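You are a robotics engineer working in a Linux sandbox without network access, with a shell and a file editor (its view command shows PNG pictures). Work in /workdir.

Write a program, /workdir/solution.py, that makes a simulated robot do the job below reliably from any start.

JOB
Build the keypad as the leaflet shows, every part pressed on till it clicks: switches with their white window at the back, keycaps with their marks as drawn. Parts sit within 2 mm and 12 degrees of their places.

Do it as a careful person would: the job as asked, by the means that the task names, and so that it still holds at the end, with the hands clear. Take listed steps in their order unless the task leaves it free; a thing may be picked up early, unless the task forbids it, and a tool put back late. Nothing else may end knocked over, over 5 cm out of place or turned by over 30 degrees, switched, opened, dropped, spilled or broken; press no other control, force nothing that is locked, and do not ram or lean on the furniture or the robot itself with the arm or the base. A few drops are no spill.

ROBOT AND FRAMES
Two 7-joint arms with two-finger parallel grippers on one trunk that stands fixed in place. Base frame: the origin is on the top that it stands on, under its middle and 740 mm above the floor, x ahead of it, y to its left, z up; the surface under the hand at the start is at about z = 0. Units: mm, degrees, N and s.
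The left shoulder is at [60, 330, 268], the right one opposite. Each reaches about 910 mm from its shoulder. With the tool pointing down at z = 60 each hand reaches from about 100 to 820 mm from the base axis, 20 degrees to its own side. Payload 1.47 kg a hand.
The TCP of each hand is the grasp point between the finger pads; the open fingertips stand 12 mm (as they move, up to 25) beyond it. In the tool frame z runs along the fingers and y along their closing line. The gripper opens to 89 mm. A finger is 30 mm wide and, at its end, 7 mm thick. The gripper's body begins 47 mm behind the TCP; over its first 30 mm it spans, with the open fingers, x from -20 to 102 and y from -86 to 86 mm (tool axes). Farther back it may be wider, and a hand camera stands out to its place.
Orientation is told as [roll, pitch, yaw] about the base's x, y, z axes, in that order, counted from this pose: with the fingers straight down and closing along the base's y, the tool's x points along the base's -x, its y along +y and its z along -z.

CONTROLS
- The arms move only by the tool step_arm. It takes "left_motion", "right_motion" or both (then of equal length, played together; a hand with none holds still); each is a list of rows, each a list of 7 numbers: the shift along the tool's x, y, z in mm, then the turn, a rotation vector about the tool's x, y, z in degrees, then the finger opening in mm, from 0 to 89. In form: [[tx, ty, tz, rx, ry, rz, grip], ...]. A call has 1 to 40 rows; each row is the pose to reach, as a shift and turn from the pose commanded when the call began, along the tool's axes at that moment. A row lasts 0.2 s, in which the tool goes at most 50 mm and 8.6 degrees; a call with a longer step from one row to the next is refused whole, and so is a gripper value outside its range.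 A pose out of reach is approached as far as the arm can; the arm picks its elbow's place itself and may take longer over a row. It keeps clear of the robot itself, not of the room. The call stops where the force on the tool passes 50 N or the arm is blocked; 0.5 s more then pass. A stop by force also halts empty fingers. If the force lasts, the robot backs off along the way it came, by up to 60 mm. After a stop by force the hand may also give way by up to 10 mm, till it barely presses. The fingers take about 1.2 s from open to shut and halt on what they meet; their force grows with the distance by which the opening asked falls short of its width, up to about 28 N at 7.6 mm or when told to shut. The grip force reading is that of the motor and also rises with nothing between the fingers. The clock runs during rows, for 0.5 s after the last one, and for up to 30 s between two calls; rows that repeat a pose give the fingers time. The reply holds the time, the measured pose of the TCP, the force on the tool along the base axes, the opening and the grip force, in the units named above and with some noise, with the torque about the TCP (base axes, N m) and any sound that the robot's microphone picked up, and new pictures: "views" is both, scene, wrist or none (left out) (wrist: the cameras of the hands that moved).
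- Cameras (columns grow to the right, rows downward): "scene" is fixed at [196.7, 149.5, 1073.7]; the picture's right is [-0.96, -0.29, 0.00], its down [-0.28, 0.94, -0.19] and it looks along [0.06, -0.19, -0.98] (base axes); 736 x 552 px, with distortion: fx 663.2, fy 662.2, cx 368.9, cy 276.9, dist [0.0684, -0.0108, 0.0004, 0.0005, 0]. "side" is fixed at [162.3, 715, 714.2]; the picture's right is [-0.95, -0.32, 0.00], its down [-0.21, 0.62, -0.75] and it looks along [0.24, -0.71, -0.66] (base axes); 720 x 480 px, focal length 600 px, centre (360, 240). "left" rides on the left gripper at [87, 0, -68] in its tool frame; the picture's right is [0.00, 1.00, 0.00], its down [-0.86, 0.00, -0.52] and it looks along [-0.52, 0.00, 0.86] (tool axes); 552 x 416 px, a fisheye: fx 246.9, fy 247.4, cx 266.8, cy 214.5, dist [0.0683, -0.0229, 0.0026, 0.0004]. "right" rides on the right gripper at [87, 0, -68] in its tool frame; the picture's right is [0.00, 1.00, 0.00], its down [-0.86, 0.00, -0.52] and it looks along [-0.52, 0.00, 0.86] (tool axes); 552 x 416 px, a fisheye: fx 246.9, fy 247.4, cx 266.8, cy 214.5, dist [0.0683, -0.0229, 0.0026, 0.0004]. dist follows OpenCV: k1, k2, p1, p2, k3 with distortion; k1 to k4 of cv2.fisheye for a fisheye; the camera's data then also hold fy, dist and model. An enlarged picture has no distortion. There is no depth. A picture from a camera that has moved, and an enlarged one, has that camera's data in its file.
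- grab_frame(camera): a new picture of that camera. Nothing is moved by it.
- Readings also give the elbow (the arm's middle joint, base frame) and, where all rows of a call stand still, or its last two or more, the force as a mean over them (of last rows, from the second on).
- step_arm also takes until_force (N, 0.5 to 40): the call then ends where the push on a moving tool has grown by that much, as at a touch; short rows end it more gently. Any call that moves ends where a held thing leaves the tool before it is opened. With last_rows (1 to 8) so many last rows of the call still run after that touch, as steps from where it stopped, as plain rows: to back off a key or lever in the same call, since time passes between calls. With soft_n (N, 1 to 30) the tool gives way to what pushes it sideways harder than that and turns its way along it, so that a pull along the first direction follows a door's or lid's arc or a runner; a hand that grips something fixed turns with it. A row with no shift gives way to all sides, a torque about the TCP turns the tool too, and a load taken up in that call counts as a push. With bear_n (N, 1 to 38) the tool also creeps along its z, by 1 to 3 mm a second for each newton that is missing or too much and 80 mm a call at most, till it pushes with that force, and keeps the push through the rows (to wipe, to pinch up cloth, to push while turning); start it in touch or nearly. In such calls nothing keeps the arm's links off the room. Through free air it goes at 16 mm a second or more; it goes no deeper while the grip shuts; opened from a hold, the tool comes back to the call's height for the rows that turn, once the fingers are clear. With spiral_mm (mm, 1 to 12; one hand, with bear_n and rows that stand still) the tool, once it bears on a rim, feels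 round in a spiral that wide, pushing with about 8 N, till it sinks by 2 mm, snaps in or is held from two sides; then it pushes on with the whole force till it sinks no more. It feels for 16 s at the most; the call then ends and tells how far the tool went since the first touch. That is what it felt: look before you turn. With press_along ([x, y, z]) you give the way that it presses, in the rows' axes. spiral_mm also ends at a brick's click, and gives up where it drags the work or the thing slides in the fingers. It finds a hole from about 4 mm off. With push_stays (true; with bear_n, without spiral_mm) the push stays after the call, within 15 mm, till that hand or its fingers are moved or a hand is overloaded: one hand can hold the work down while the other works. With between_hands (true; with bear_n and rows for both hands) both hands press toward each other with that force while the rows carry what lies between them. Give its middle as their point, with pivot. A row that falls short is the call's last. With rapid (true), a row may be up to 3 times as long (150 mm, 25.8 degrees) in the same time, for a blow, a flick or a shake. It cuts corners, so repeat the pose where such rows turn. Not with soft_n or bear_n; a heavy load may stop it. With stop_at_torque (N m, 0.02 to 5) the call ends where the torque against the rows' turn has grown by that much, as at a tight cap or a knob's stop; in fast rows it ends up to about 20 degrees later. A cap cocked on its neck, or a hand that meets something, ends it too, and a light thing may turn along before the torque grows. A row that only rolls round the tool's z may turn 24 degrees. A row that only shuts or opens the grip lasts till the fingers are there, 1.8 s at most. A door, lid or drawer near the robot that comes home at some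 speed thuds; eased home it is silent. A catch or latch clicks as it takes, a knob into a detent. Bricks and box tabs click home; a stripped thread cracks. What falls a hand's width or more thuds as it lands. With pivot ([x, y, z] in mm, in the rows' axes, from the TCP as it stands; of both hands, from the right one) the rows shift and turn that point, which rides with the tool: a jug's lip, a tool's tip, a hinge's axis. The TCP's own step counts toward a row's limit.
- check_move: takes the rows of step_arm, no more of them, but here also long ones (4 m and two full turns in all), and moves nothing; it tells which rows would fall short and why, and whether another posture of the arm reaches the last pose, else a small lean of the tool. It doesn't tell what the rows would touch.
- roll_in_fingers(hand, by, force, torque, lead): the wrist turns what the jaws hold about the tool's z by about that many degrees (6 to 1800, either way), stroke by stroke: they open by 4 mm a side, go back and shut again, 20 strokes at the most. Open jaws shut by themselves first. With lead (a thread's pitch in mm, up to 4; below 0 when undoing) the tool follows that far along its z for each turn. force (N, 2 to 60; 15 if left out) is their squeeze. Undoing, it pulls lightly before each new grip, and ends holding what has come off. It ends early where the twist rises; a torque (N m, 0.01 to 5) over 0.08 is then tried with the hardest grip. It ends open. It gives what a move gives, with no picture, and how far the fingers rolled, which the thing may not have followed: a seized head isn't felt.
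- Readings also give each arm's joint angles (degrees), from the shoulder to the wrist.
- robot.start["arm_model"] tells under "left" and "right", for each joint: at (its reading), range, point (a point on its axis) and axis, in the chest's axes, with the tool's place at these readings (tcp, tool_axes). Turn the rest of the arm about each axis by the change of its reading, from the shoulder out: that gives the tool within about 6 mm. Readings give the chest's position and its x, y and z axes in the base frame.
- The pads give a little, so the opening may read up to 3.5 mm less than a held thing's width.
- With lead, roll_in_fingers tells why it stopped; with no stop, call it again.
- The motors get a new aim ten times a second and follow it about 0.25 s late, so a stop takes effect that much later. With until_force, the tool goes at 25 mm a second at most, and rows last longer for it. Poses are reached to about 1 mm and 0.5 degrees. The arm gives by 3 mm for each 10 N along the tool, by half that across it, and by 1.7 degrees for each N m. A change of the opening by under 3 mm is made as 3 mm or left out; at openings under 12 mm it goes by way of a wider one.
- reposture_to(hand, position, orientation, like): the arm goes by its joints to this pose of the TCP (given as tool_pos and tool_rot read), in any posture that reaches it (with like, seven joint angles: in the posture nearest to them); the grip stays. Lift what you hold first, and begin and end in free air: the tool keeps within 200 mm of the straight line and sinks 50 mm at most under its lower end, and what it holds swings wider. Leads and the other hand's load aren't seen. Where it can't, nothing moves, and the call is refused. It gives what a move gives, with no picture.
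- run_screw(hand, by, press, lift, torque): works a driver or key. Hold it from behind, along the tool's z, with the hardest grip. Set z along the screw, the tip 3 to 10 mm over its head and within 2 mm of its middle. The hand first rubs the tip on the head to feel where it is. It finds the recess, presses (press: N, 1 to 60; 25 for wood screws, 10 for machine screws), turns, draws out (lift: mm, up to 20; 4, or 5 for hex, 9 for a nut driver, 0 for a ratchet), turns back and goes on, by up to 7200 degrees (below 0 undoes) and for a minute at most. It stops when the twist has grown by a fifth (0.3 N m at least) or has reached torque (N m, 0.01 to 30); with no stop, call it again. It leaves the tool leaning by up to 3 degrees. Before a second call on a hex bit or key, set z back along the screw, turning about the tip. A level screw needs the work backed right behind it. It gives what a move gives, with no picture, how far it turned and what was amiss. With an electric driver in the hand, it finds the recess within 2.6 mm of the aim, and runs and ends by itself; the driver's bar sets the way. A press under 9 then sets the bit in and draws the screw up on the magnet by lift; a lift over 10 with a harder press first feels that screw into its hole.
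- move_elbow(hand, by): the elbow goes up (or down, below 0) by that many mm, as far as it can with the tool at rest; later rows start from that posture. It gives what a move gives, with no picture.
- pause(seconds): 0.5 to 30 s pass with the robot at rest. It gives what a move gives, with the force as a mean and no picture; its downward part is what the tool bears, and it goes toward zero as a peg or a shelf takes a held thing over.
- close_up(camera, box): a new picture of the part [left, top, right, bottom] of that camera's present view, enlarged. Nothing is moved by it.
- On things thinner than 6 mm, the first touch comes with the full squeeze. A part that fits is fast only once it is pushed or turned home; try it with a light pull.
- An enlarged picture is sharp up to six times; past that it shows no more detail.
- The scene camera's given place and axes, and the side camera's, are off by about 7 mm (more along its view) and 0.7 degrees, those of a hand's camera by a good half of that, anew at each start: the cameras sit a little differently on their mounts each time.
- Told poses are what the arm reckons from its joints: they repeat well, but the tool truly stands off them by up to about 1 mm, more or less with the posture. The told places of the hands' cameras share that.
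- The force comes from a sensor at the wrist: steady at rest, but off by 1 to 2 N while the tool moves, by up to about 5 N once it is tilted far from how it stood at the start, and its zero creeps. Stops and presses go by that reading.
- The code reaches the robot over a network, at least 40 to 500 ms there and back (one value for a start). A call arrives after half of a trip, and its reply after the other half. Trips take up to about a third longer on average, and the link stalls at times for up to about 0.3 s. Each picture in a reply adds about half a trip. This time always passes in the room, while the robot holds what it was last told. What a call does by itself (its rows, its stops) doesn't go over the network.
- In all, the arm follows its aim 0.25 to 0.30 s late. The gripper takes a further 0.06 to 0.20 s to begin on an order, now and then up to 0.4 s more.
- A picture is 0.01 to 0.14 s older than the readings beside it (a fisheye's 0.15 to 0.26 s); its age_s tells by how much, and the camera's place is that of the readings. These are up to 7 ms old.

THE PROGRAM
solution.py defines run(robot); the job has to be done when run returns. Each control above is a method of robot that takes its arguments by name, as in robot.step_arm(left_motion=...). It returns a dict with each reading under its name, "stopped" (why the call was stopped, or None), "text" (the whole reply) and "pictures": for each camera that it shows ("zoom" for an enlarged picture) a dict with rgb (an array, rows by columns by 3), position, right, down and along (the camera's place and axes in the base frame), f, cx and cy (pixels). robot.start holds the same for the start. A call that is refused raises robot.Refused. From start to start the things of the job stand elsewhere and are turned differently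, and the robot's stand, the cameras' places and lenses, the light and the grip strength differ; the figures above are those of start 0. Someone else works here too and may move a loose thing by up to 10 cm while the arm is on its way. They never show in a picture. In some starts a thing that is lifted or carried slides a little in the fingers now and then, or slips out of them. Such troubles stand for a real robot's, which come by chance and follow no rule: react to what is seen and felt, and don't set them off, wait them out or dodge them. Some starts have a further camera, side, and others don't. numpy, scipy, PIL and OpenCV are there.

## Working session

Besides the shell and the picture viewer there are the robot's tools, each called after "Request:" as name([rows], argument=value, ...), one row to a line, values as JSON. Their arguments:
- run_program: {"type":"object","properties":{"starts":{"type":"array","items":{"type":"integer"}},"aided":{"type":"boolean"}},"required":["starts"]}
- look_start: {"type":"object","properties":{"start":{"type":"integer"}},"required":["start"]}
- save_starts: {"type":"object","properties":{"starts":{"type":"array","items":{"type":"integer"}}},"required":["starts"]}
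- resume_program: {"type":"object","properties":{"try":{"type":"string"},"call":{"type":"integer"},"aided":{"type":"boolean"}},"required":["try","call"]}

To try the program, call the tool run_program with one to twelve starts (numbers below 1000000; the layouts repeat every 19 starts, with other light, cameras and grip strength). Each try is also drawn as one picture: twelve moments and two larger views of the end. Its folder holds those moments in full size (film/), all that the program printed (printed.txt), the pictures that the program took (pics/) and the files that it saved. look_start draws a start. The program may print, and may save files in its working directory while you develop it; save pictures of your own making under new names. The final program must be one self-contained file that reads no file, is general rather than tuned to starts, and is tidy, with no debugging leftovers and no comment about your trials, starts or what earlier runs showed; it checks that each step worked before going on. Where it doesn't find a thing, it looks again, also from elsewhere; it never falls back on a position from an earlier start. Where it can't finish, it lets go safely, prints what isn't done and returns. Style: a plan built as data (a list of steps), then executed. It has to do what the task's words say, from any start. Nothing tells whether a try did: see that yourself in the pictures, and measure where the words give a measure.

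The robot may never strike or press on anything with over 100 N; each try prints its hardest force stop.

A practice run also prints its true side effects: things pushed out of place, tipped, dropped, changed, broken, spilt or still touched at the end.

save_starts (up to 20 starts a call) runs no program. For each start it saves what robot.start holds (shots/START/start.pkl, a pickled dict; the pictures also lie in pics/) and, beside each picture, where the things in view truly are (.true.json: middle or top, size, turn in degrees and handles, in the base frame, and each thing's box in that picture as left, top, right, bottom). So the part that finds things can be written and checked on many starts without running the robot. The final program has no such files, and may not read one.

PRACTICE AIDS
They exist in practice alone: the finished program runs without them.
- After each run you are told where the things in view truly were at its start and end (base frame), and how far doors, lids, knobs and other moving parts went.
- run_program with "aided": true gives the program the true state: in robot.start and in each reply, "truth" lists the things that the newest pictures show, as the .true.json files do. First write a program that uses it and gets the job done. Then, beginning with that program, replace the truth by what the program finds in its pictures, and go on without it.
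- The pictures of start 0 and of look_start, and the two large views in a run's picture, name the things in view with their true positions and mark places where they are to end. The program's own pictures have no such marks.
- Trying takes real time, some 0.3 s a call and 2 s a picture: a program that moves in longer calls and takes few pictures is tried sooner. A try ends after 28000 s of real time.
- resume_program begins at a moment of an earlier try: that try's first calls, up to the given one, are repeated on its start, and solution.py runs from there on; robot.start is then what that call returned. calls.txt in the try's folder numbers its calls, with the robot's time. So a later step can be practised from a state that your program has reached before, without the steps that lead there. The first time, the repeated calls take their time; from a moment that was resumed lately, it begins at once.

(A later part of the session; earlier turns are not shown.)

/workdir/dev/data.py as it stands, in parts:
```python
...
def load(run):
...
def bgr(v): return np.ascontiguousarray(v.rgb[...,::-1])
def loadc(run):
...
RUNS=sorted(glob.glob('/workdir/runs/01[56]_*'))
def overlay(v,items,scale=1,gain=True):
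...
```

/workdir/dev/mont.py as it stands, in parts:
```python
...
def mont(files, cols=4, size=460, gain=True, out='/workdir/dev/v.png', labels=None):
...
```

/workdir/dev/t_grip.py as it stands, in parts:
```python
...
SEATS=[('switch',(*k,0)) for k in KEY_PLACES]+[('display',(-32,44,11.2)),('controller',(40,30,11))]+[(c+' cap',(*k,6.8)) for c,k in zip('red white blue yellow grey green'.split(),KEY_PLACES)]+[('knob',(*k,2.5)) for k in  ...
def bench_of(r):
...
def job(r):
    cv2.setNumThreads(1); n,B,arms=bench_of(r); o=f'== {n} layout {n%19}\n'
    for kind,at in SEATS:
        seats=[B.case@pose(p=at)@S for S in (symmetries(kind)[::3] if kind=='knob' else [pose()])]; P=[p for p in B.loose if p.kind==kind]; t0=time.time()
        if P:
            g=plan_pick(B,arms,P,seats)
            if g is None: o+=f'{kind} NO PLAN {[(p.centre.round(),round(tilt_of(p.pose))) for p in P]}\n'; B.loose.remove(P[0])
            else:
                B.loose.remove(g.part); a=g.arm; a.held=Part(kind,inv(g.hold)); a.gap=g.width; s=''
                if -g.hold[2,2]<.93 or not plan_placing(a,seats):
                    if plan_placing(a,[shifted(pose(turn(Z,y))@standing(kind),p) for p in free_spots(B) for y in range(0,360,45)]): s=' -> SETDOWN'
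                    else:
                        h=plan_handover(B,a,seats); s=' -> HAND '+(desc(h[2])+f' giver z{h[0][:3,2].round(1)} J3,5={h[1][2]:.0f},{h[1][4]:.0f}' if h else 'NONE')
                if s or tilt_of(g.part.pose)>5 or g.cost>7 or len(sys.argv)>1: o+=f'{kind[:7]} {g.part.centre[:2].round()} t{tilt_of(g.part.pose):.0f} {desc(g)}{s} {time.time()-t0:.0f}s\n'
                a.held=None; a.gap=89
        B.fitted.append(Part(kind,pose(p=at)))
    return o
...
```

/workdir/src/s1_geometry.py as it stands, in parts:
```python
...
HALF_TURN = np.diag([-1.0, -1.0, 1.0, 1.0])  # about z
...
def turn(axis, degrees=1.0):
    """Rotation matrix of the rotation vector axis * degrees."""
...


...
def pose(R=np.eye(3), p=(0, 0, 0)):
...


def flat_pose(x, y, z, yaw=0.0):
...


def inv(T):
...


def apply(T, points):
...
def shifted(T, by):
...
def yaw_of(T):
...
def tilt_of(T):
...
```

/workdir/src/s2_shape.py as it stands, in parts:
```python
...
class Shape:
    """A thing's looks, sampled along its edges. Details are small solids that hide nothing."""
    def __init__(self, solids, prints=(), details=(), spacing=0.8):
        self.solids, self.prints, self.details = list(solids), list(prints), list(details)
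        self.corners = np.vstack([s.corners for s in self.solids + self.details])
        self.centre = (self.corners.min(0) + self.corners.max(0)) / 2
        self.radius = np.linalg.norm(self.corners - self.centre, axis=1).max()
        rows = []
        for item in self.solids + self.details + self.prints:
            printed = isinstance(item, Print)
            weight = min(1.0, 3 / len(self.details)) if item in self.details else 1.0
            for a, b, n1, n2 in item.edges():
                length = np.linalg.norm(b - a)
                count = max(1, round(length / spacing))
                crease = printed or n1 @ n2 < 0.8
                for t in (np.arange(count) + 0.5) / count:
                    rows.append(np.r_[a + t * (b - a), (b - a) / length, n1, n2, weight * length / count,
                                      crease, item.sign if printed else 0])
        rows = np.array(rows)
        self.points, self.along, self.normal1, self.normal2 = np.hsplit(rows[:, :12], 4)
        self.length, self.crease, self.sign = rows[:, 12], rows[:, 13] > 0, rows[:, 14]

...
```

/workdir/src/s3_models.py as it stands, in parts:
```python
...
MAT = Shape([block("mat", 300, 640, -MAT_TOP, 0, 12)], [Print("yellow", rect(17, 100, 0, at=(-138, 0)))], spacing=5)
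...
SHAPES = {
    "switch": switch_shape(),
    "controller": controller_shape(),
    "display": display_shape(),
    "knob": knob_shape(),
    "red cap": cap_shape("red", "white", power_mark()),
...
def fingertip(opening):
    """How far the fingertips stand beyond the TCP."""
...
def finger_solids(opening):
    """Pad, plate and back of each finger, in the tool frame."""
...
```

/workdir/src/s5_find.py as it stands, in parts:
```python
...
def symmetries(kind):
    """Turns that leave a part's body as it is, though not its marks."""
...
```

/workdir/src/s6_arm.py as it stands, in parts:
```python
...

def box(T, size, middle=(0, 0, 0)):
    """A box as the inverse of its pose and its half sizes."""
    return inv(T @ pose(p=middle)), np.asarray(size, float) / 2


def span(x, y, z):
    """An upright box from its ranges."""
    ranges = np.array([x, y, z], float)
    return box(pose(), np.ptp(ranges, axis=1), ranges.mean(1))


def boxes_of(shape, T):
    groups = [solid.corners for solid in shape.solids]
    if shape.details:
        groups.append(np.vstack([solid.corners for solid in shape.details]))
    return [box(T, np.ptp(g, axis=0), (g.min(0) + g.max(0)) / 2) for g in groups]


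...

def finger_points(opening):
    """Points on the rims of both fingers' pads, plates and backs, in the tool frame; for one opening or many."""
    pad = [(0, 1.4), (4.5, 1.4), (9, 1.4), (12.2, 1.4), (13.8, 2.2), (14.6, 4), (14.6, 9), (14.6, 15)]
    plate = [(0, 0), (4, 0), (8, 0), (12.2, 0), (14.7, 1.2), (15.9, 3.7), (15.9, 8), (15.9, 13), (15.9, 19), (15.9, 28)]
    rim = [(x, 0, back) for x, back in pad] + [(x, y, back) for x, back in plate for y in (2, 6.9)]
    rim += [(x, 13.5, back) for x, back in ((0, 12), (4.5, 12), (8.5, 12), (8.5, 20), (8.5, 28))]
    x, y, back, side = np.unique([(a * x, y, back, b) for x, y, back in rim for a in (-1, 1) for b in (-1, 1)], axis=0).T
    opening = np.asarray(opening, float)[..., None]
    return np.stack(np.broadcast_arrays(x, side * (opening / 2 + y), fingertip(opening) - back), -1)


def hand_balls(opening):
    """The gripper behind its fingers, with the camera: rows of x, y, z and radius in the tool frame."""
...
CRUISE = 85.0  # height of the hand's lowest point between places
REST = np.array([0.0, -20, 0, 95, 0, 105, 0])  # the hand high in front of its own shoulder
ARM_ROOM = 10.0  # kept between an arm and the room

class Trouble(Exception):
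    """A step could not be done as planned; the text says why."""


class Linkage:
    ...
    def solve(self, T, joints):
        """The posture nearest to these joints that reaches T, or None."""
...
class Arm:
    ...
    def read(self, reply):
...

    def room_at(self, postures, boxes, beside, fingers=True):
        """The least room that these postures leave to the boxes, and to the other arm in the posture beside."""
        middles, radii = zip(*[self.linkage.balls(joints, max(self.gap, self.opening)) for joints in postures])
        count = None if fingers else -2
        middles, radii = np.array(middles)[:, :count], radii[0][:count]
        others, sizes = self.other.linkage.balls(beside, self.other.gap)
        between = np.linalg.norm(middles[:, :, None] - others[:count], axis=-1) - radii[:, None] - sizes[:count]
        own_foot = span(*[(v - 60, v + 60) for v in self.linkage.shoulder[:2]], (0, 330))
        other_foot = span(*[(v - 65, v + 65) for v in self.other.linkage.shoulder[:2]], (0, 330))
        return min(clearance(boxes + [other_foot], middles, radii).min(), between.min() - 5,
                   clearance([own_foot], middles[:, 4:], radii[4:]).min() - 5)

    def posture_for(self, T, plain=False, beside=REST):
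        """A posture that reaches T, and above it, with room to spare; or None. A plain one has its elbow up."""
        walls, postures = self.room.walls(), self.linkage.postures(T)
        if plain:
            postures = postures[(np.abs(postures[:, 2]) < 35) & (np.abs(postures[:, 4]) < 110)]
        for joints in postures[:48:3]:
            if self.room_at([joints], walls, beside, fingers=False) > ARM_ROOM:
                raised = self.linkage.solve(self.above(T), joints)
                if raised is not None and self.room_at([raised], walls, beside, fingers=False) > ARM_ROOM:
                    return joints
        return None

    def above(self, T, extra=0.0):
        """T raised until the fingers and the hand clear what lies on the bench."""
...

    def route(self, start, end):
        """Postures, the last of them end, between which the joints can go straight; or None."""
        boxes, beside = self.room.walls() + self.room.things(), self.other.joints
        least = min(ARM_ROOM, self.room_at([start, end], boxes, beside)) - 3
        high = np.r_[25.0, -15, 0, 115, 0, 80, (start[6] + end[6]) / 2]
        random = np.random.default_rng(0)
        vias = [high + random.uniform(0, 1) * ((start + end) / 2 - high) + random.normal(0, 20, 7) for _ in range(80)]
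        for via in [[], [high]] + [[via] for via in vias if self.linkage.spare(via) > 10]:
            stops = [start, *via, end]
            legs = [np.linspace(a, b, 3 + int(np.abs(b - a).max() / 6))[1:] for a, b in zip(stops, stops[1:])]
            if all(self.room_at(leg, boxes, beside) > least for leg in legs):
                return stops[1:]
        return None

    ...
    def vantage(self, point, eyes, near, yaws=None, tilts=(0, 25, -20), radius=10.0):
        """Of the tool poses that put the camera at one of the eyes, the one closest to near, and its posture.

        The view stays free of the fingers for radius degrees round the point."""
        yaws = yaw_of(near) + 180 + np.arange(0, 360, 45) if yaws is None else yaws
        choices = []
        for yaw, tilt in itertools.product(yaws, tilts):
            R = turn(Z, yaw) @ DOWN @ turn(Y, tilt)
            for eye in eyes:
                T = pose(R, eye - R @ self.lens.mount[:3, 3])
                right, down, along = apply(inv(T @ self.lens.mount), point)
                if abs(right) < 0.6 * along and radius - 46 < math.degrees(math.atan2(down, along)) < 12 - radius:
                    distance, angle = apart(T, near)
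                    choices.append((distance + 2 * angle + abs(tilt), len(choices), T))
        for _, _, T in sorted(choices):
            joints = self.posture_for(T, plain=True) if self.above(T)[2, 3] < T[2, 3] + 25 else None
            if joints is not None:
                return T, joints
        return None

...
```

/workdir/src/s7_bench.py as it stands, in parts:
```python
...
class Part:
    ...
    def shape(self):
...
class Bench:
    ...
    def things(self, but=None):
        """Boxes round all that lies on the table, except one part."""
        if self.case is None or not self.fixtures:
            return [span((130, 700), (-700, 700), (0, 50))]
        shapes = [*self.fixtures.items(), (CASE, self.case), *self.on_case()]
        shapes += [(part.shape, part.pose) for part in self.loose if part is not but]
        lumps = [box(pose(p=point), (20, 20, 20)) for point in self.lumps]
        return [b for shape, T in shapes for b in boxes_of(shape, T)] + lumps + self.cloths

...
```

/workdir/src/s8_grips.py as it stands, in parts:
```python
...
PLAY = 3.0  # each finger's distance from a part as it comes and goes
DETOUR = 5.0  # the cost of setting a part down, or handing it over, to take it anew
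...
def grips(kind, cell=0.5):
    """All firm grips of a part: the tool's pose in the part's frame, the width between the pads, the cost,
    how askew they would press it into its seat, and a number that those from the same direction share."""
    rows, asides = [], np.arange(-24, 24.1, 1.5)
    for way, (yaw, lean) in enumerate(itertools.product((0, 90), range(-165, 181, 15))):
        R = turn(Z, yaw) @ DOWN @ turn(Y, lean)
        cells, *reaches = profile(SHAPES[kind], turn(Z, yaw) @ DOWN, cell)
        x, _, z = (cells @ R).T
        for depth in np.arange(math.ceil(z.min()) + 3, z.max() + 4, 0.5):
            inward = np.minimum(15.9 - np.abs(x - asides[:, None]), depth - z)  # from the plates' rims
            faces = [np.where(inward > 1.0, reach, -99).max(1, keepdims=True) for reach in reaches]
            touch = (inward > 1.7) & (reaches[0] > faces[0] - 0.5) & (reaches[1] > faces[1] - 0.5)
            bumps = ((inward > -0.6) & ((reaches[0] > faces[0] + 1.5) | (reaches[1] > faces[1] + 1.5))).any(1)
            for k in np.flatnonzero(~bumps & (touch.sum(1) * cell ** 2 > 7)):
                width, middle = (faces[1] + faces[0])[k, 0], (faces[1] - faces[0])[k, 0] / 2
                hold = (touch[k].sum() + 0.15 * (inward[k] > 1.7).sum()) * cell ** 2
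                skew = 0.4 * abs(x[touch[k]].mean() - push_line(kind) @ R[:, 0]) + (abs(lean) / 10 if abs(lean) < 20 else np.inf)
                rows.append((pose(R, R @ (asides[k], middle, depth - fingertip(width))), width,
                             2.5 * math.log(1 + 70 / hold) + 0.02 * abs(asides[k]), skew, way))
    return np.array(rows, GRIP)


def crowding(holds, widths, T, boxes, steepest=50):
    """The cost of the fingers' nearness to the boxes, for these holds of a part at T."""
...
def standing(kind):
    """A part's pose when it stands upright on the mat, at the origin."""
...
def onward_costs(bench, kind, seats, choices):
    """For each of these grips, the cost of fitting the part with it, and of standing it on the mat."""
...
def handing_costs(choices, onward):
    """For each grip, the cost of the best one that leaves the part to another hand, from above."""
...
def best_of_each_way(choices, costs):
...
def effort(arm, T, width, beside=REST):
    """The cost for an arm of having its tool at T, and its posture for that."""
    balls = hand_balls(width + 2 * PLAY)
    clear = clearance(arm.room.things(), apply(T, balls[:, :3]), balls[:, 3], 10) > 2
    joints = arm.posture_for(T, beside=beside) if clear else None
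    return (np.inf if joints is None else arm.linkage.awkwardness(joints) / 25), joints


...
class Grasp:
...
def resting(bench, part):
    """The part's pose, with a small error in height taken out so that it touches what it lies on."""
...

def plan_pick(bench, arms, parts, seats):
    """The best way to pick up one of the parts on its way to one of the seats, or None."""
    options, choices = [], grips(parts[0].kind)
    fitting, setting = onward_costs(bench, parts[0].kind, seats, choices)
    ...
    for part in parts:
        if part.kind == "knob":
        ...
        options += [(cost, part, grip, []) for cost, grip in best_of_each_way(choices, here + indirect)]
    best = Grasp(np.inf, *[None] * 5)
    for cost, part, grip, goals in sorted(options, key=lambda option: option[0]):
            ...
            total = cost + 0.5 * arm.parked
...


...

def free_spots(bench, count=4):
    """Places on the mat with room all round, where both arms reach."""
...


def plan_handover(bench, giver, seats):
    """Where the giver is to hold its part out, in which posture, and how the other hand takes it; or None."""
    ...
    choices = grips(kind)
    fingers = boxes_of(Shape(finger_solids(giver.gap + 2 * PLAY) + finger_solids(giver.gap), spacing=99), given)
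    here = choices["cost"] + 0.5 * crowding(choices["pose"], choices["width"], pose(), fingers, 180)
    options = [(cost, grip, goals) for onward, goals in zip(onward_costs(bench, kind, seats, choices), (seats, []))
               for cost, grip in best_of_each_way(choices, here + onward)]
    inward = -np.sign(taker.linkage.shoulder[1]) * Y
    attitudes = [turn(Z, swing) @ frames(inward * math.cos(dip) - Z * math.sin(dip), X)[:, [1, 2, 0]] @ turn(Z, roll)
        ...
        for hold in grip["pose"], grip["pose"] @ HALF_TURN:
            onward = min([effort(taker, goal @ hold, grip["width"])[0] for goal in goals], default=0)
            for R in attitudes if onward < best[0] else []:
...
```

```bash
cd /workdir/dev; time python t_grip.py 57 61
```

```text
== 57 layout 0
switch [236.  67.] t0 r c3.2 w14.3 tip[0. 0. 2.] lean0 axx tool0 J3,5=2,-1 18s
switch [355. 165.] t1 r c3.4 w14.3 tip[6. 0. 2.] lean0 axy tool1 J3,5=-3,4 10s
switch [354. 216.] t1 l c3.8 w14.2 tip[6.  0.  2.5] lean0 axy tool1 J3,5=2,1 9s
switch [238. 160.] t0 l c4.1 w14.3 tip[0. 0. 2.] lean0 axx tool0 J3,5=-2,-1 11s
switch [256. 295.] t99 r c12.7 w13.6 tip[ -0.   -0.5 -15. ] lean90 axx tool9 J3,5=47,-44 -> HAND l c1.0 w14.6 tip[-0.  -2.5  2.2] lean15 axx tool70 J3,5=2,-41 giver z[-0.8  0.1 -0.6] J3,5=1,31 28s
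switch [405. 101.] t82 l c14.1 w14.4 tip[-0.  -3.5  3.5] lean45 axx tool37 J3,5=-15,-59 -> HAND NONE 14s
display NO PLAN [(array([472., 112.,  13.]), 3)]
control [331. 273.] t1 l c3.5 w17.8 tip[ 0.   0.  -2.5] lean0 axy tool1 J3,5=2,-0 5s
red cap [ 394. -212.] t1 l c2.3 w17.4 tip[0. 0. 2.] lean0 axy tool1 J3,5=-1,2 10s
white c [ 296. -172.] t1 l c2.8 w17.4 tip[7.5 0.  2. ] lean0 axy tool1 J3,5=3,-2 6s
blue ca [ 348. -330.] t1 r c3.0 w17.4 tip[7.5 0.  2. ] lean0 axy tool1 J3,5=5,1 6s
grey ca [ 336. -177.] t1 l c2.7 w17.4 tip[7.5 0.  2. ] lean0 axy tool1 J3,5=-2,2 6s
green c [ 281. -244.] t0 l c4.5 w17.4 tip[7.5 0.  2. ] lean0 axy tool0 J3,5=17,-15 13s
knob [ 357. -257.] t1 l c1.8 w19.9 tip[0. 0. 2.] lean0 axy tool1 J3,5=0,-0 33s
knob [ 501. -334.] t2 r c3.4 w19.9 tip[0. 0. 2.] lean0 axy tool2 J3,5=35,-20 38s
== 61 layout 4
switch [272.  51.] t1 r c3.2 w14.3 tip[0. 0. 2.] lean0 axy tool1 J3,5=-1,2 26s
switch [353. 166.] t1 l c3.5 w14.3 tip[6. 0. 2.] lean0 axy tool1 J3,5=-0,1 27s
switch [353. 117.] t0 r c3.6 w14.2 tip[6.  0.  2.5] lean0 axy tool0 J3,5=-0,0 13s
switch [283. 167.] t1 l c3.8 w14.2 tip[0.  0.  2.5] lean0 axx tool1 J3,5=-1,-2 5s
switch [230. 216.] t0 r c5.5 w14.4 tip[4.5 0.  1.5] lean0 axy tool0 J3,5=45,-38 3s
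switch [396. 226.] t99 r c10.8 w13.6 tip[ -0.  -1. -15.] lean90 axx tool9 J3,5=4,6 -> HAND l c0.9 w14.6 tip[0.  0.4 1.4] lean15 axx tool70 J3,5=0,-40 giver z[-0.8  0.1 -0.6] J3,5=0,31 20s
display NO PLAN [(array([472., 149.,  13.]), 4)]
control [324. 307.] t174 r c10.2 w15.9 tip[ 0.   0.  -2.5] lean180 axy tool6 J3,5=27,-33 -> HAND l c2.5 w17.8 tip[ 0.  0. -1.] lean0 axy tool90 J3,5=-1,102 giver z[ 0.  1. -0.] J3,5=-0,101 12s
red cap [ 366. -248.] t0 l c2.4 w17.4 tip[0. 0. 2.] lean0 axy tool0 J3,5=1,-1 7s
white c [ 260. -212.] t0 l c3.6 w17.1 tip[6. 0. 3.] lean0 axy tool0 J3,5=14,-12 13s
blue ca [ 419. -322.] t0 r c3.6 w17.4 tip[7.5 0.  2. ] lean0 axy tool0 J3,5=-25,2 7s
yellow  [ 255. -409.] t0 r c5.5 w16.9 tip[1.4 0.  5.3] lean15 axy tool15 J3,5=1,1 10s
grey ca [ 397. -167.] t2 l c2.8 w17.4 tip[7.5 0.  2. ] lean0 axy tool2 J3,5=4,-2 8s
green c [ 250. -251.] t0 l c4.0 w17.4 tip[7.5 0.  2. ] lean0 axy tool0 J3,5=24,-21 7s
knob [ 459. -286.] t0 r c1.8 w19.9 tip[0. 0. 2.] lean0 axx tool0 J3,5=-1,0 44s
knob [ 336. -169.] t1 r c2.0 w19.9 tip[0. 0. 2.] lean0 axy tool1 J3,5=-3,-3 8s
real	3m50.251s
user	7m18.458s
sys	0m11.335s
```

```bash
cd /workdir/dev; cat > t2.py <<'E'
from t_grip import *
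O=pickle.load(open('rec.pkl','rb')); ims=[]
for r in RUNS:
    n=int(r[-2:]); o=[x for x in O if x[0]==n and x[2]=='display']
    if not o: continue
    T=o[0][5]; print(n,T[:3,3],round(yaw_of(T)),round(tilt_of(T)))
    if n in (57,61,62):
        t,l,V,C=loadc(r); ims+=[overlay(v,[(SHAPES['display'],T)]) for v in V if v.tag==('part','display')]
mont(ims,3,420,False)
E
python t2.py
```

```text
57 [472.29 112.23  14.51] -69 3
58 [434.74 120.67  12.46] 77 31
59 [471.76  94.51  12.64] 177 30
61 [471.87 148.82  14.93] -113 4
62 [407.77 237.23  14.58] 14 21
63 [361.16 121.94  12.06] -12 31
65 [398.77 113.42  12.3 ] -64 30
69 [485.02  62.89  12.08] 88 30
73 [477.91  71.87  12.08] -133 30
```

View /workdir/dev/v.png

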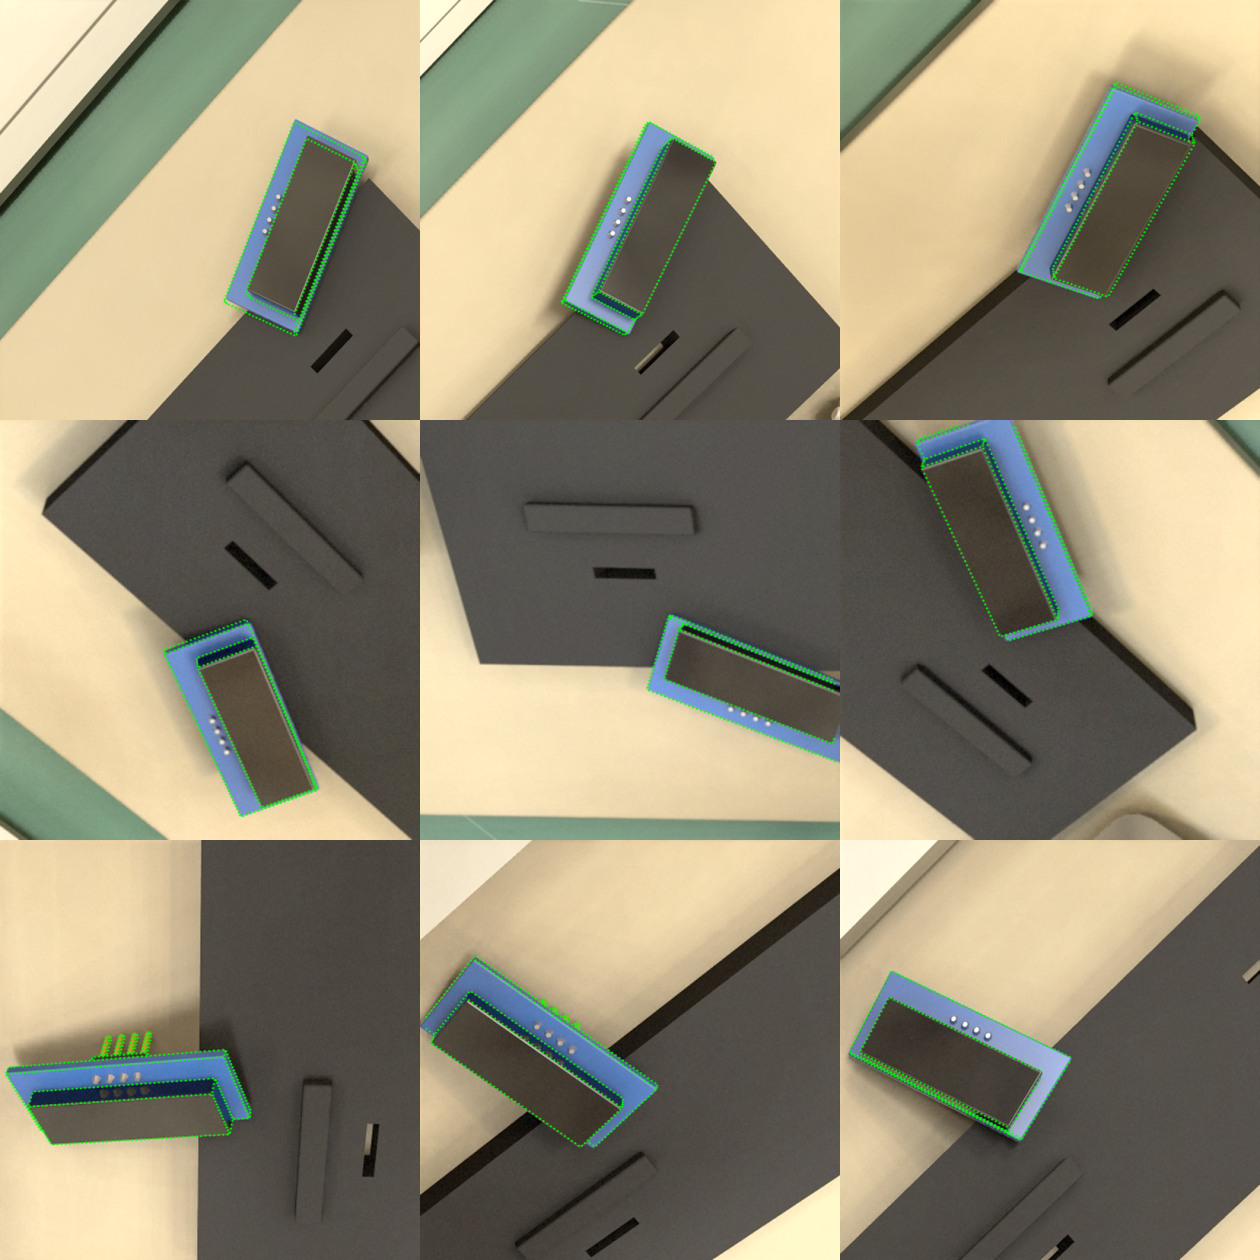

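```bash
cd /workdir; python - <<'E'
p='/workdir/src/s6_arm.py'; t=open(p).read()
a=t.index('def box(T'); b=t.index('def finger_points')
t=t[:a]+'''class Box:
    """A box of that size round a middle, both along the axes of T."""

    def __init__(self, T, size, middle=(0, 0, 0)):
        self.back, self.half = np.float32(inv(T @ pose(p=middle))), np.float32(size) / 2
        extent = np.abs(T[:3, :3]) @ self.half
        self.low, self.high = apply(T, middle) - extent, apply(T, middle) + extent

    def distances(self, columns):
        """Signed distances of points that are given as three rows of coordinates."""
        out = np.abs(self.back[:3, :3] @ columns + self.back[:3, 3:]) - self.half[:, None]
        return np.sqrt((np.maximum(out, 0) ** 2).sum(0)) + np.minimum(out.max(0), 0)


def span(x, y, z):
    """An upright box from its ranges."""
    ranges = np.array([x, y, z], float)
    return Box(pose(), np.ptp(ranges, axis=1), ranges.mean(1))


def boxes_of(solids, T):
    return [Box(T, np.ptp(s.corners, axis=0), (s.corners.min(0) + s.corners.max(0)) / 2) for s in solids]


def clearance(boxes, points, radii=0.0, most=60.0):
    """For each set of points (the last axis but one), the least room between their balls and the boxes."""
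    columns = np.ascontiguousarray(points.reshape(-1, 3).T, np.float32)
    room, reach = np.full(columns.shape[1], np.inf, np.float32), np.max(radii) + most
    low, high = columns.min(1, initial=np.inf) - reach, columns.max(1, initial=-np.inf) + reach
    for box in boxes:
        if (box.low < high).all() and (box.high > low).all():
            near = np.flatnonzero(columns[2] < box.high[2] + reach)
            for axis in 0, 1:
                near = near[np.abs(columns[axis, near] - (box.low + box.high)[axis] / 2) < (box.high - box.low)[axis] / 2 + reach]
            room[near] = np.minimum(room[near], box.distances(columns[:, near]))
    return np.minimum((room.reshape(points.shape[:-1]) - radii).min(-1), most)


'''+t[b:]
t=t.replace('''    def room_at(self, postures, boxes, beside, fingers=True):
        """The least room that these postures leave to the boxes, and to the other arm in the posture beside."""
        middles, radii = zip(*[self.linkage.balls(joints, max(self.gap, self.opening)) for joints in postures])
''','''    def room_at(self, postures, opening, boxes, beside, fingers=True):
        """The least room that these postures leave to the boxes, and to the other arm in the posture beside."""
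        middles, radii = zip(*[self.linkage.balls(joints, opening) for joints in postures])
''')
a=t.index('    def posture_for'); b=t.index('    def route')
t=t[:a]+'''    def posture_for(self, T, opening, plain=False, beside=REST):
        """A posture that reaches T, and above it, with room to spare; or None. A plain one has its elbow up."""
        walls, postures = self.room.walls(), self.linkage.postures(T)
        if plain:
            postures = postures[(np.abs(postures[:, 2]) < 35) & (np.abs(postures[:, 4]) < 110)]
        for joints in postures[:48:3]:
            if self.room_at([joints], opening, walls, beside, fingers=False) > ARM_ROOM:
                raised = self.linkage.solve(above(T), joints)
                if raised is not None and self.room_at([raised], opening, walls, beside, fingers=False) > ARM_ROOM:
                    return joints
        return None

'''+t[b:]
t=t.replace('''class Trouble(Exception):''','''def above(T, extra=0.0):
    """T raised until the fingers and the hand clear what lies on the bench."""
    balls = np.vstack([hand_balls(40), [(0, 0, 10, 20)]])
    lowest = (apply(T, balls[:, :3])[:, 2] - balls[:, 3]).min()
    return shifted(T, Z * (max(0.0, CRUISE - lowest) + extra))


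class Trouble(Exception):''')
t=t.replace('self.above(','above(')
t=t.replace("self.room_at([start, end], boxes, beside)","self.room_at([start, end], self.gap, boxes, beside)").replace("self.room_at(leg, boxes, beside)","self.room_at(leg, self.gap, boxes, beside)")
t=t.replace("self.posture_for(T, plain=True)","self.posture_for(T, self.opening, plain=True)")
open(p,'w').write(t)
p='/workdir/src/s7_bench.py'; t=open(p).read()
t=t.replace(" box(pose"," Box(pose").replace("[box(pose","[Box(pose").replace("boxes_of(shape, T)","boxes_of(shape.solids, T)")
open(p,'w').write(t)
p='/workdir/src/s8_grips.py'; t=open(p).read()
t=t.replace("boxes_of(Shape(finger_solids(giver.gap + 2 * PLAY) + finger_solids(giver.gap), spacing=99), given)","boxes_of(finger_solids(giver.gap + 2 * PLAY) + finger_solids(giver.gap), given)")
t=t.replace("arm.posture_for(T, beside=beside)","arm.posture_for(T, width + 2 * PLAY, beside=beside)")
t=t.replace('''    rows, asides = [], np.arange(-24, 24.1, 1.5)
''','''    rows = []
''')
t=t.replace('''        for depth in np.arange(math.ceil(z.min()) + 3, z.max() + 4, 0.5):
''','''        asides = np.arange(-24, 24.1, 3.0 if lean % 90 else 1.5)
        for depth in np.arange(math.ceil(z.min()) + 3, z.max() + 3, 1.0 if lean % 180 else 0.5):
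''')
open(p,'w').write(t)
E
cd dev; rm bench_*.pkl; cat > t2.py <<'E'
from t_grip import *
import cProfile,pstats
n,B,arms=bench_of(RUNS[0])
p=[p for p in B.loose if p.kind=='display'][0]; G=grips('display'); print(len(G))
T=resting(B,p); print(T[:3,3])
for name,bx in (('walls',B.walls()),('things',B.things(p))):
    c=crowding(G['pose'],G['width'],T,bx); print(name,np.isfinite(c).sum(),np.unique(G['width'][np.isfinite(c)].round(1)))
for w in (10.8,33.8):
    g=G[(abs(G['width']-w)<.2)&(G['pose'][:,2,2]<-.99)]; print(w,len(g),np.unique((g['pose'][:,2,3]-fingertip(w)).round(1)))
pr=cProfile.Profile(); pr.enable()
g=plan_pick(B,arms,[p for p in B.loose if p.kind=='switch'],[B.case@pose(p=SEATS[0][1])])
g=plan_pick(B,arms,[p for p in B.loose if p.kind=='knob'],[B.case@pose(p=SEATS[-1][1])@S for S in symmetries('knob')[::6]])
pr.disable(); pstats.Stats(pr).sort_stats('cumtime').print_stats(14)
E
python t2.py | cut -c1-150 | grep -v '^$'
```

```text
12193
[472.29 112.23  15.72]
walls 2597 [15.9 39.9]
things 0 []
10.8 0 []
33.8 0 []
         1309218 function calls in 1.944 seconds
   Ordered by: cumulative time
   List reduced from 212 to 14 due to restriction <14>
   ncalls  tottime  percall  cumtime  percall filename:lineno(function)
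        2    0.005    0.003    1.944    0.972 /workdir/src/s8_grips.py:114(plan_pick)
        2    0.482    0.241    1.043    0.522 /workdir/src/s8_grips.py:28(grips)
       61    0.001    0.000    0.447    0.007 /workdir/src/s8_grips.py:90(effort)
       15    0.021    0.001    0.315    0.021 /workdir/src/s8_grips.py:52(crowding)
       61    0.001    0.000    0.265    0.004 /workdir/src/s6_arm.py:264(posture_for)
   115829    0.262    0.000    0.262    0.000 {method 'reduce' of 'numpy.ufunc' objects}
      368    0.128    0.000    0.239    0.001 /workdir/src/s6_arm.py:32(clearance)
       82    0.001    0.000    0.184    0.002 /workdir/src/s7_bench.py:61(things)
     1542    0.016    0.000    0.182    0.000 /workdir/src/s6_arm.py:28(boxes_of)
        2    0.001    0.000    0.143    0.071 /workdir/src/s8_grips.py:67(onward_costs)
     6084    0.047    0.000    0.130    0.000 /workdir/src/s6_arm.py:11(__init__)
       17    0.126    0.007    0.126    0.007 /workdir/src/s6_arm.py:68(placed)
    22003    0.010    0.000    0.121    0.000 {method 'mean' of 'numpy.ndarray' objects}
       61    0.019    0.000    0.113    0.002 /workdir/src/s6_arm.py:132(postures)
```

```bash
cd /workdir; sed -i 's/np.arange(math.ceil(z.min()) + 3, z.max() + 3/np.arange(math.floor(z.min()) + 2, z.max() + 3/' src/s8_grips.py; cd dev; sed -i 's/\[::3\]/[::6]/' t_grip.py; time python t_grip.py
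```

```text
== 57 layout 0
switch [256. 295.] t99 r c12.7 w13.6 tip[  0.   0. -15.] lean90 axx tool9 J3,5=47,-44 -> HAND l c1.0 w14.3 tip[6. 0. 2.] lean0 axy tool70 J3,5=5,-41 giver z[-0.7 -0.1 -0.7] J3,5=2,20 1s
switch [405. 101.] t82 l c14.1 w14.4 tip[-0.  -3.5  3.5] lean45 axx tool37 J3,5=-15,-59 -> HAND NONE 1s
== 58 layout 1
switch [247. 370.] t99 l c11.1 w13.6 tip[  6.   0. -15.] lean90 axy tool9 J3,5=-12,157 -> HAND r c0.9 w14.3 tip[6. 0. 2.] lean0 axy tool70 J3,5=-2,-39 giver z[-0.7  0.1 -0.7] J3,5=3,19 2s
display [434. 121.] t31 r c7.6 w39.9 tip[ 0.   5.5 -2.5] lean15 axx tool16 J3,5=-2,17 1s
yellow  [ 176. -226.] t0 l c8.0 w17.0 tip[-0.  -7.4  7.2] lean15 axx tool15 J3,5=38,-50 1s
knob [ 373. -324.] t86 r c11.2 w19.4 tip[ 1.  0. -6.] lean90 axy tool4 J3,5=2,-9 -> HAND l c0.9 w19.9 tip[ 0.  0. 11.] lean0 axy tool70 J3,5=-1,-42 giver z[-0.7 -0.1 -0.7] J3,5=-0,21 2s
== 59 layout 2
switch [197. 238.] t33 l c11.5 w14.4 tip[-0.  -7.9  5.2] lean15 axx tool36 J3,5=4,-32 -> SETDOWN 1s
display [472.  94.] t30 r c6.5 w39.9 tip[ 0.  13.5 -3. ] lean0 axx tool30 J3,5=-7,-11 0s
== 61 layout 4
switch [396. 226.] t99 r c10.8 w13.6 tip[ -0.  -1. -15.] lean90 axx tool9 J3,5=4,6 -> HAND l c1.0 w14.3 tip[6. 0. 2.] lean0 axy tool70 J3,5=5,-41 giver z[-0.7 -0.1 -0.7] J3,5=2,20 2s
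control [324. 307.] t174 r c10.2 w15.9 tip[ 0.   0.  -2.5] lean180 axy tool6 J3,5=27,-33 -> HAND l c2.5 w17.8 tip[ 0.  0. -1.] lean0 axy tool90 J3,5=-1,102 giver z[ 0.  1. -0.] J3,5=-0,101 1s
== 62 layout 5
switch [231. 340.] t0 l c7.3 w14.4 tip[4.5 0.  1.5] lean0 axy tool0 J3,5=-53,160 0s
switch [397. 321.] t99 l c13.8 w13.6 tip[  1.   0. -15.] lean90 axy tool9 J3,5=-27,-159 -> HAND r c1.0 w14.3 tip[6. 0. 2.] lean0 axy tool70 J3,5=4,-41 giver z[-0.7  0.1 -0.7] J3,5=2,20 2s
display [408. 238.] t21 r c7.7 w10.8 tip[-1.5 -2.5  3. ] lean0 axy tool21 J3,5=1,7 0s
control [435. 390.] t21 l c7.7 w17.8 tip[ 0.8  0.  -2.9] lean15 axy tool6 J3,5=-9,15 -> SETDOWN 0s
== 63 layout 6
switch [179. 277.] t1 r c9.5 w14.5 tip[-0.  -0.5  1.9] lean15 axx tool16 J3,5=29,-6 -> SETDOWN 1s
switch [354. 217.] t99 r c10.2 w13.6 tip[  0.   0. -15.] lean90 axy tool9 J3,5=-1,-5 -> HAND l c0.9 w14.3 tip[6. 0. 2.] lean0 axy tool20 J3,5=-3,26 giver z[ 0.4  0.9 -0.3] J3,5=2,-39 2s
display [361. 123.] t31 l c7.5 w39.9 tip[ 0.  13.5 -3. ] lean0 axx tool31 J3,5=-4,-30 0s
control [433. 340.] t23 l c7.8 w17.8 tip[-2.4  0.  -2.7] lean15 axy tool8 J3,5=4,17 -> SETDOWN 1s
blue ca [ 385. -317.] t40 r c7.4 w17.0 tip[7.4 0.  7.2] lean15 axy tool25 J3,5=-20,40 0s
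== 64 layout 7
switch [289. 287.] t33 l c7.6 w14.0 tip[4.5 0.  3.5] lean0 axy tool33 J3,5=-2,58 0s
control [405. 300.] t173 l c32.2 w17.8 tip[-1.4  0.  -5.7] lean135 axy tool38 J3,5=-19,-154 -> HAND r c1.3 w17.8 tip[10.5  0.  -1.5] lean0 axy tool70 J3,5=-4,-37 giver z[-0.8 -0.5 -0.2] J3,5=-2,52 2s
== 65 layout 8
switch [182. 254.] t148 l c9.3 w13.6 tip[-0.  0.  1.] lean180 axy tool32 J3,5=3,19 -> HAND r c2.8 w14.2 tip[6.  0.  2.5] lean0 axy tool90 J3,5=9,100 giver z[-0. -1. -0.] J3,5=-1,101 2s
display [399. 114.] t30 l c7.3 w39.9 tip[ 0.  12.  -1.5] lean0 axx tool30 J3,5=-6,-68 0s
control [484. 184.] t6 r c3.5 w17.8 tip[ 0.   0.  -1.5] lean0 axy tool6 J3,5=2,0 0s
blue ca [ 350. -368.] t40 r c8.8 w17.1 tip[0.  4.5 3. ] lean0 axx tool40 J3,5=-3,34 -> SETDOWN 1s
== 69 layout 12
switch [278. 369.] t147 l c9.7 w13.6 tip[-0. -0.  1.] lean180 axx tool33 J3,5=13,39 -> HAND r c3.2 w14.2 tip[6.  0.  2.5] lean0 axy tool90 J3,5=6,75 giver z[ 0.4 -0.9  0. ] J3,5=-4,141 2s
display [484.  63.] t30 l c7.9 w39.9 tip[ 0.   5.5 -2.5] lean15 axx tool15 J3,5=4,6 0s
yellow  [ 196. -268.] t98 l c13.4 w18.0 tip[-0.6  0.  -9.5] lean105 axy tool7 J3,5=50,-39 -> HAND r c1.2 w16.4 tip[0. 0. 6.] lean0 axx tool70 J3,5=-6,-41 giver z[-0.8 -0.1 -0.6] J3,5=-2,32 2s
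== 73 layout 16
switch [397. 166.] t99 r c11.3 w13.6 tip[  2.   0. -15.] lean90 axy tool9 J3,5=1,4 -> HAND l c1.0 w14.3 tip[6. 0. 2.] lean0 axy tool70 J3,5=4,-41 giver z[-0.7 -0.1 -0.7] J3,5=2,20 1s
switch [186. 242.] t128 r c12.0 w13.6 tip[-0.3  0.  -1. ] lean165 axy tool37 J3,5=20,25 -> HAND l c2.2 w14.3 tip[7.5 0.  2. ] lean0 axy tool70 J3,5=6,-40 giver z[-0.4  0.9  0.1] J3,5=-13,81 1s
display [478.  71.] t30 l c6.7 w39.9 tip[ 0.  13.5 -3.5] lean0 axx tool30 J3,5=1,-41 0s
control [468. 251.] t1 l c7.6 w17.8 tip[-15.    0.   -2.5] lean0 axy tool1 J3,5=1,-3 0s
real	1m16.698s
user	2m25.354s
sys	0m2.404s
```

```bash
cd /workdir; python - <<'E'
p='/workdir/src/s8_grips.py'; t=open(p).read()
a=t.index('def plan_pick'); b=t.index('    best = Grasp(np.inf')
t=t[:a]+'''def standing_places(bench, kind, count):
    """Upright poses on the mat with room all round, where both arms reach."""
    spots = apply(bench.fixtures[MAT], np.mgrid[-120:121:15, -285:286:15, 5:6].reshape(3, -1).T)
    room = clearance(bench.things()[1:], spots[:, None], most=55)
    order = np.argsort(np.abs(spots[:, :2] - (350, 0)).sum(1) - 15 * room)
    return [flat_pose(*spots[k, :2], 0, yaw) @ standing(kind) for k in order[:4 * count:4] for yaw in range(0, 360, 45)]


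def plan_pick(bench, arms, parts, seats):
    """The best way to pick up one of the parts on its way to one of the seats, or None."""
    kind, options = parts[0].kind, []
    choices = grips(kind)
    fitting, setting = onward_costs(bench, kind, seats, choices)
    routes = [(fitting, seats), (setting, standing_places(bench, kind, 1)),
              (np.minimum(handing_costs(choices, np.minimum(fitting, setting)), 5 * DETOUR), [])]
    for part in parts:
        if kind == "knob":
            part.pose = part.pose @ pose(turn(Z, math.degrees(math.atan2(part.pose[2, 1], part.pose[2, 0]))))
        here = choices["cost"] + crowding(choices["pose"], choices["width"], resting(bench, part),
                                          bench.walls() + bench.things(part))
        options += [(cost, part, grip, goals) for onward, goals in routes
                    for cost, grip in best_of_each_way(choices, here + onward)]
'''+t[b:]
a=t.index('def free_spots'); b=t.index('def plan_handover')
t=t[:a]+t[b:]
t=t.replace('''    options = [(cost, grip, goals) for onward, goals in zip(onward_costs(bench, kind, seats, choices), (seats, []))
               for cost, grip in best_of_each_way(choices, here + onward)]
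''','''    routes = zip(onward_costs(bench, kind, seats, choices), (seats, standing_places(bench, kind, 1)))
    options = [(cost, grip, goals) for onward, goals in routes for cost, grip in best_of_each_way(choices, here + onward)]
''')
t=t.replace('''onward = min([effort(taker, goal @ hold, grip["width"])[0] for goal in goals], default=0)''','''onward = min(effort(taker, goal @ hold, grip["width"])[0] for goal in goals)''')
open(p,'w').write(t)
E
cd dev; sed -i 's/\[shifted(pose(turn(Z,y))@standing(kind),p) for p in free_spots(B) for y in range(0,360,45)\]/standing_places(B,kind,3)/' t_grip.py; cat > t2.py <<'E'
from t_grip import *
n,B,arms=bench_of(RUNS[6])
p=[p for p in B.loose if p.kind=='controller'][0]; G=grips('controller'); print(p.pose, B.fixtures[MAT][:3,3])
T=resting(B,p); print(T[:3,3])
c=crowding(G['pose'],G['width'],T,B.walls()+B.things(p))
f,s=onward_costs(B,'controller',[B.case@pose(p=SEATS[7][1])],G); h=handing_costs(G,np.minimum(f,s))
for cost,g in best_of_each_way(G,c+G['cost'])[:8]: k=np.flatnonzero(G==g)[0]; print(round(cost,1),g['way'],g['width'],apply(g['pose'],(0,0,fingertip(g['width']))),h[k],[effort(a,T@g['pose']@r,g['width'])[0] for a in arms for r in (pose(),HALF_TURN)])
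print([(round(c,1),apply(g['pose'],(0,0,25))) for c,g in best_of_each_way(G,c+G['cost']+h)][:5])
print([(b.low,b.high) for b in B.cloths[:3]])
E
python t2.py; python t_grip.py 57 | grep 't[89]'
```

```text
[[  0.99   0.11  -0.12 404.14]
 [  0.11  -0.99  -0.01 299.59]
 [ -0.12  -0.    -0.99   3.86]
 [  0.     0.     0.     1.  ]] [362.43 -44.62   8.  ]
[404.14 299.59   3.86]
2.0 23 17.760000228881836 [-3.  0.  1.] inf [inf, inf, inf, inf]
2.2 0 17.799999237060547 [0. 0. 0.] inf [inf, inf, inf, inf]
3.2 1 17.799999237060547 [-1.5  0.  -2.6] inf [inf, inf, inf, inf]
3.4 22 17.799999237060547 [-18.68   0.     0.17] inf [inf, inf, inf, inf]
4.1 2 17.799999237060547 [-1.41  0.   -5.66] inf [np.float64(3.029161267717208), np.float64(2.62573373391729), np.float64(4.725586853288547), np.float64(4.726742428170968)]
4.4 21 17.799999237060547 [-22.19   0.    -3.57] inf [inf, inf, inf, inf]
5.6 47 28.639999389648438 [ 0.   3.  -1.5] 6.8068858950590485 [inf, inf, inf, inf]
[(np.float64(8.2), array([ 0.  ,  0.  , -2.85])), (np.float64(10.2), array([-4.67,  0.  , -5.75])), (np.float64(10.8), array([ 4.67,  0.  , -5.75])), (np.float64(12.4), array([ 0.  ,  3.  , -1.73]))]
[(array([210., 450.,   0.]), array([222., 462.,  45.])), (array([222., 426.,   0.]), array([234., 474.,  45.])), (array([234., 414.,   0.]), array([246., 474.,  45.]))]
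switch [256. 295.] t99 r c12.7 w13.6 tip[  0.   0. -15.] lean90 axx tool9 J3,5=47,-44 -> HAND l c1.0 w14.3 tip[6. 0. 2.] lean0 axy tool70 J3,5=5,-41 giver z[-0.7 -0.1 -0.7] J3,5=2,20 1s
switch [405. 101.] t82 l c14.6 w14.4 tip[-0.  -3.5  3.5] lean45 axx tool37 J3,5=-16,-58 -> SETDOWN 0s
```

```bash
cd /workdir/dev; cat > t2.py <<'E'
from t_grip import *
n,B,arms=bench_of(RUNS[6])
print([(b.low[0],b.low[1],b.high[1]) for b in B.cloths if 360<b.low[0]<450])
t,l,V,C=loadc(RUNS[6]); ims=[bgr(v) for v in V if v.tag in(('survey',400,400),('survey',250,380))]+[cv2.imread('/workdir/shots/7/pics/000_side.png')]
mont([i for i in ims if i is not None],3,520,False)
E
python t2.py
```

```text
[(np.float64(366.0), np.float64(342.0), np.float64(486.0)), (np.float64(378.0), np.float64(342.0), np.float64(486.0)), (np.float64(390.0), np.float64(330.0), np.float64(474.0)), (np.float64(402.0), np.float64(330.0), np.float64(462.0)), (np.float64(414.0), np.float64(330.0), np.float64(462.0)), (np.float64(426.0), np.float64(318.0), np.float64(462.0)), (np.float64(438.0), np.float64(318.0), np.float64(438.0))]
```

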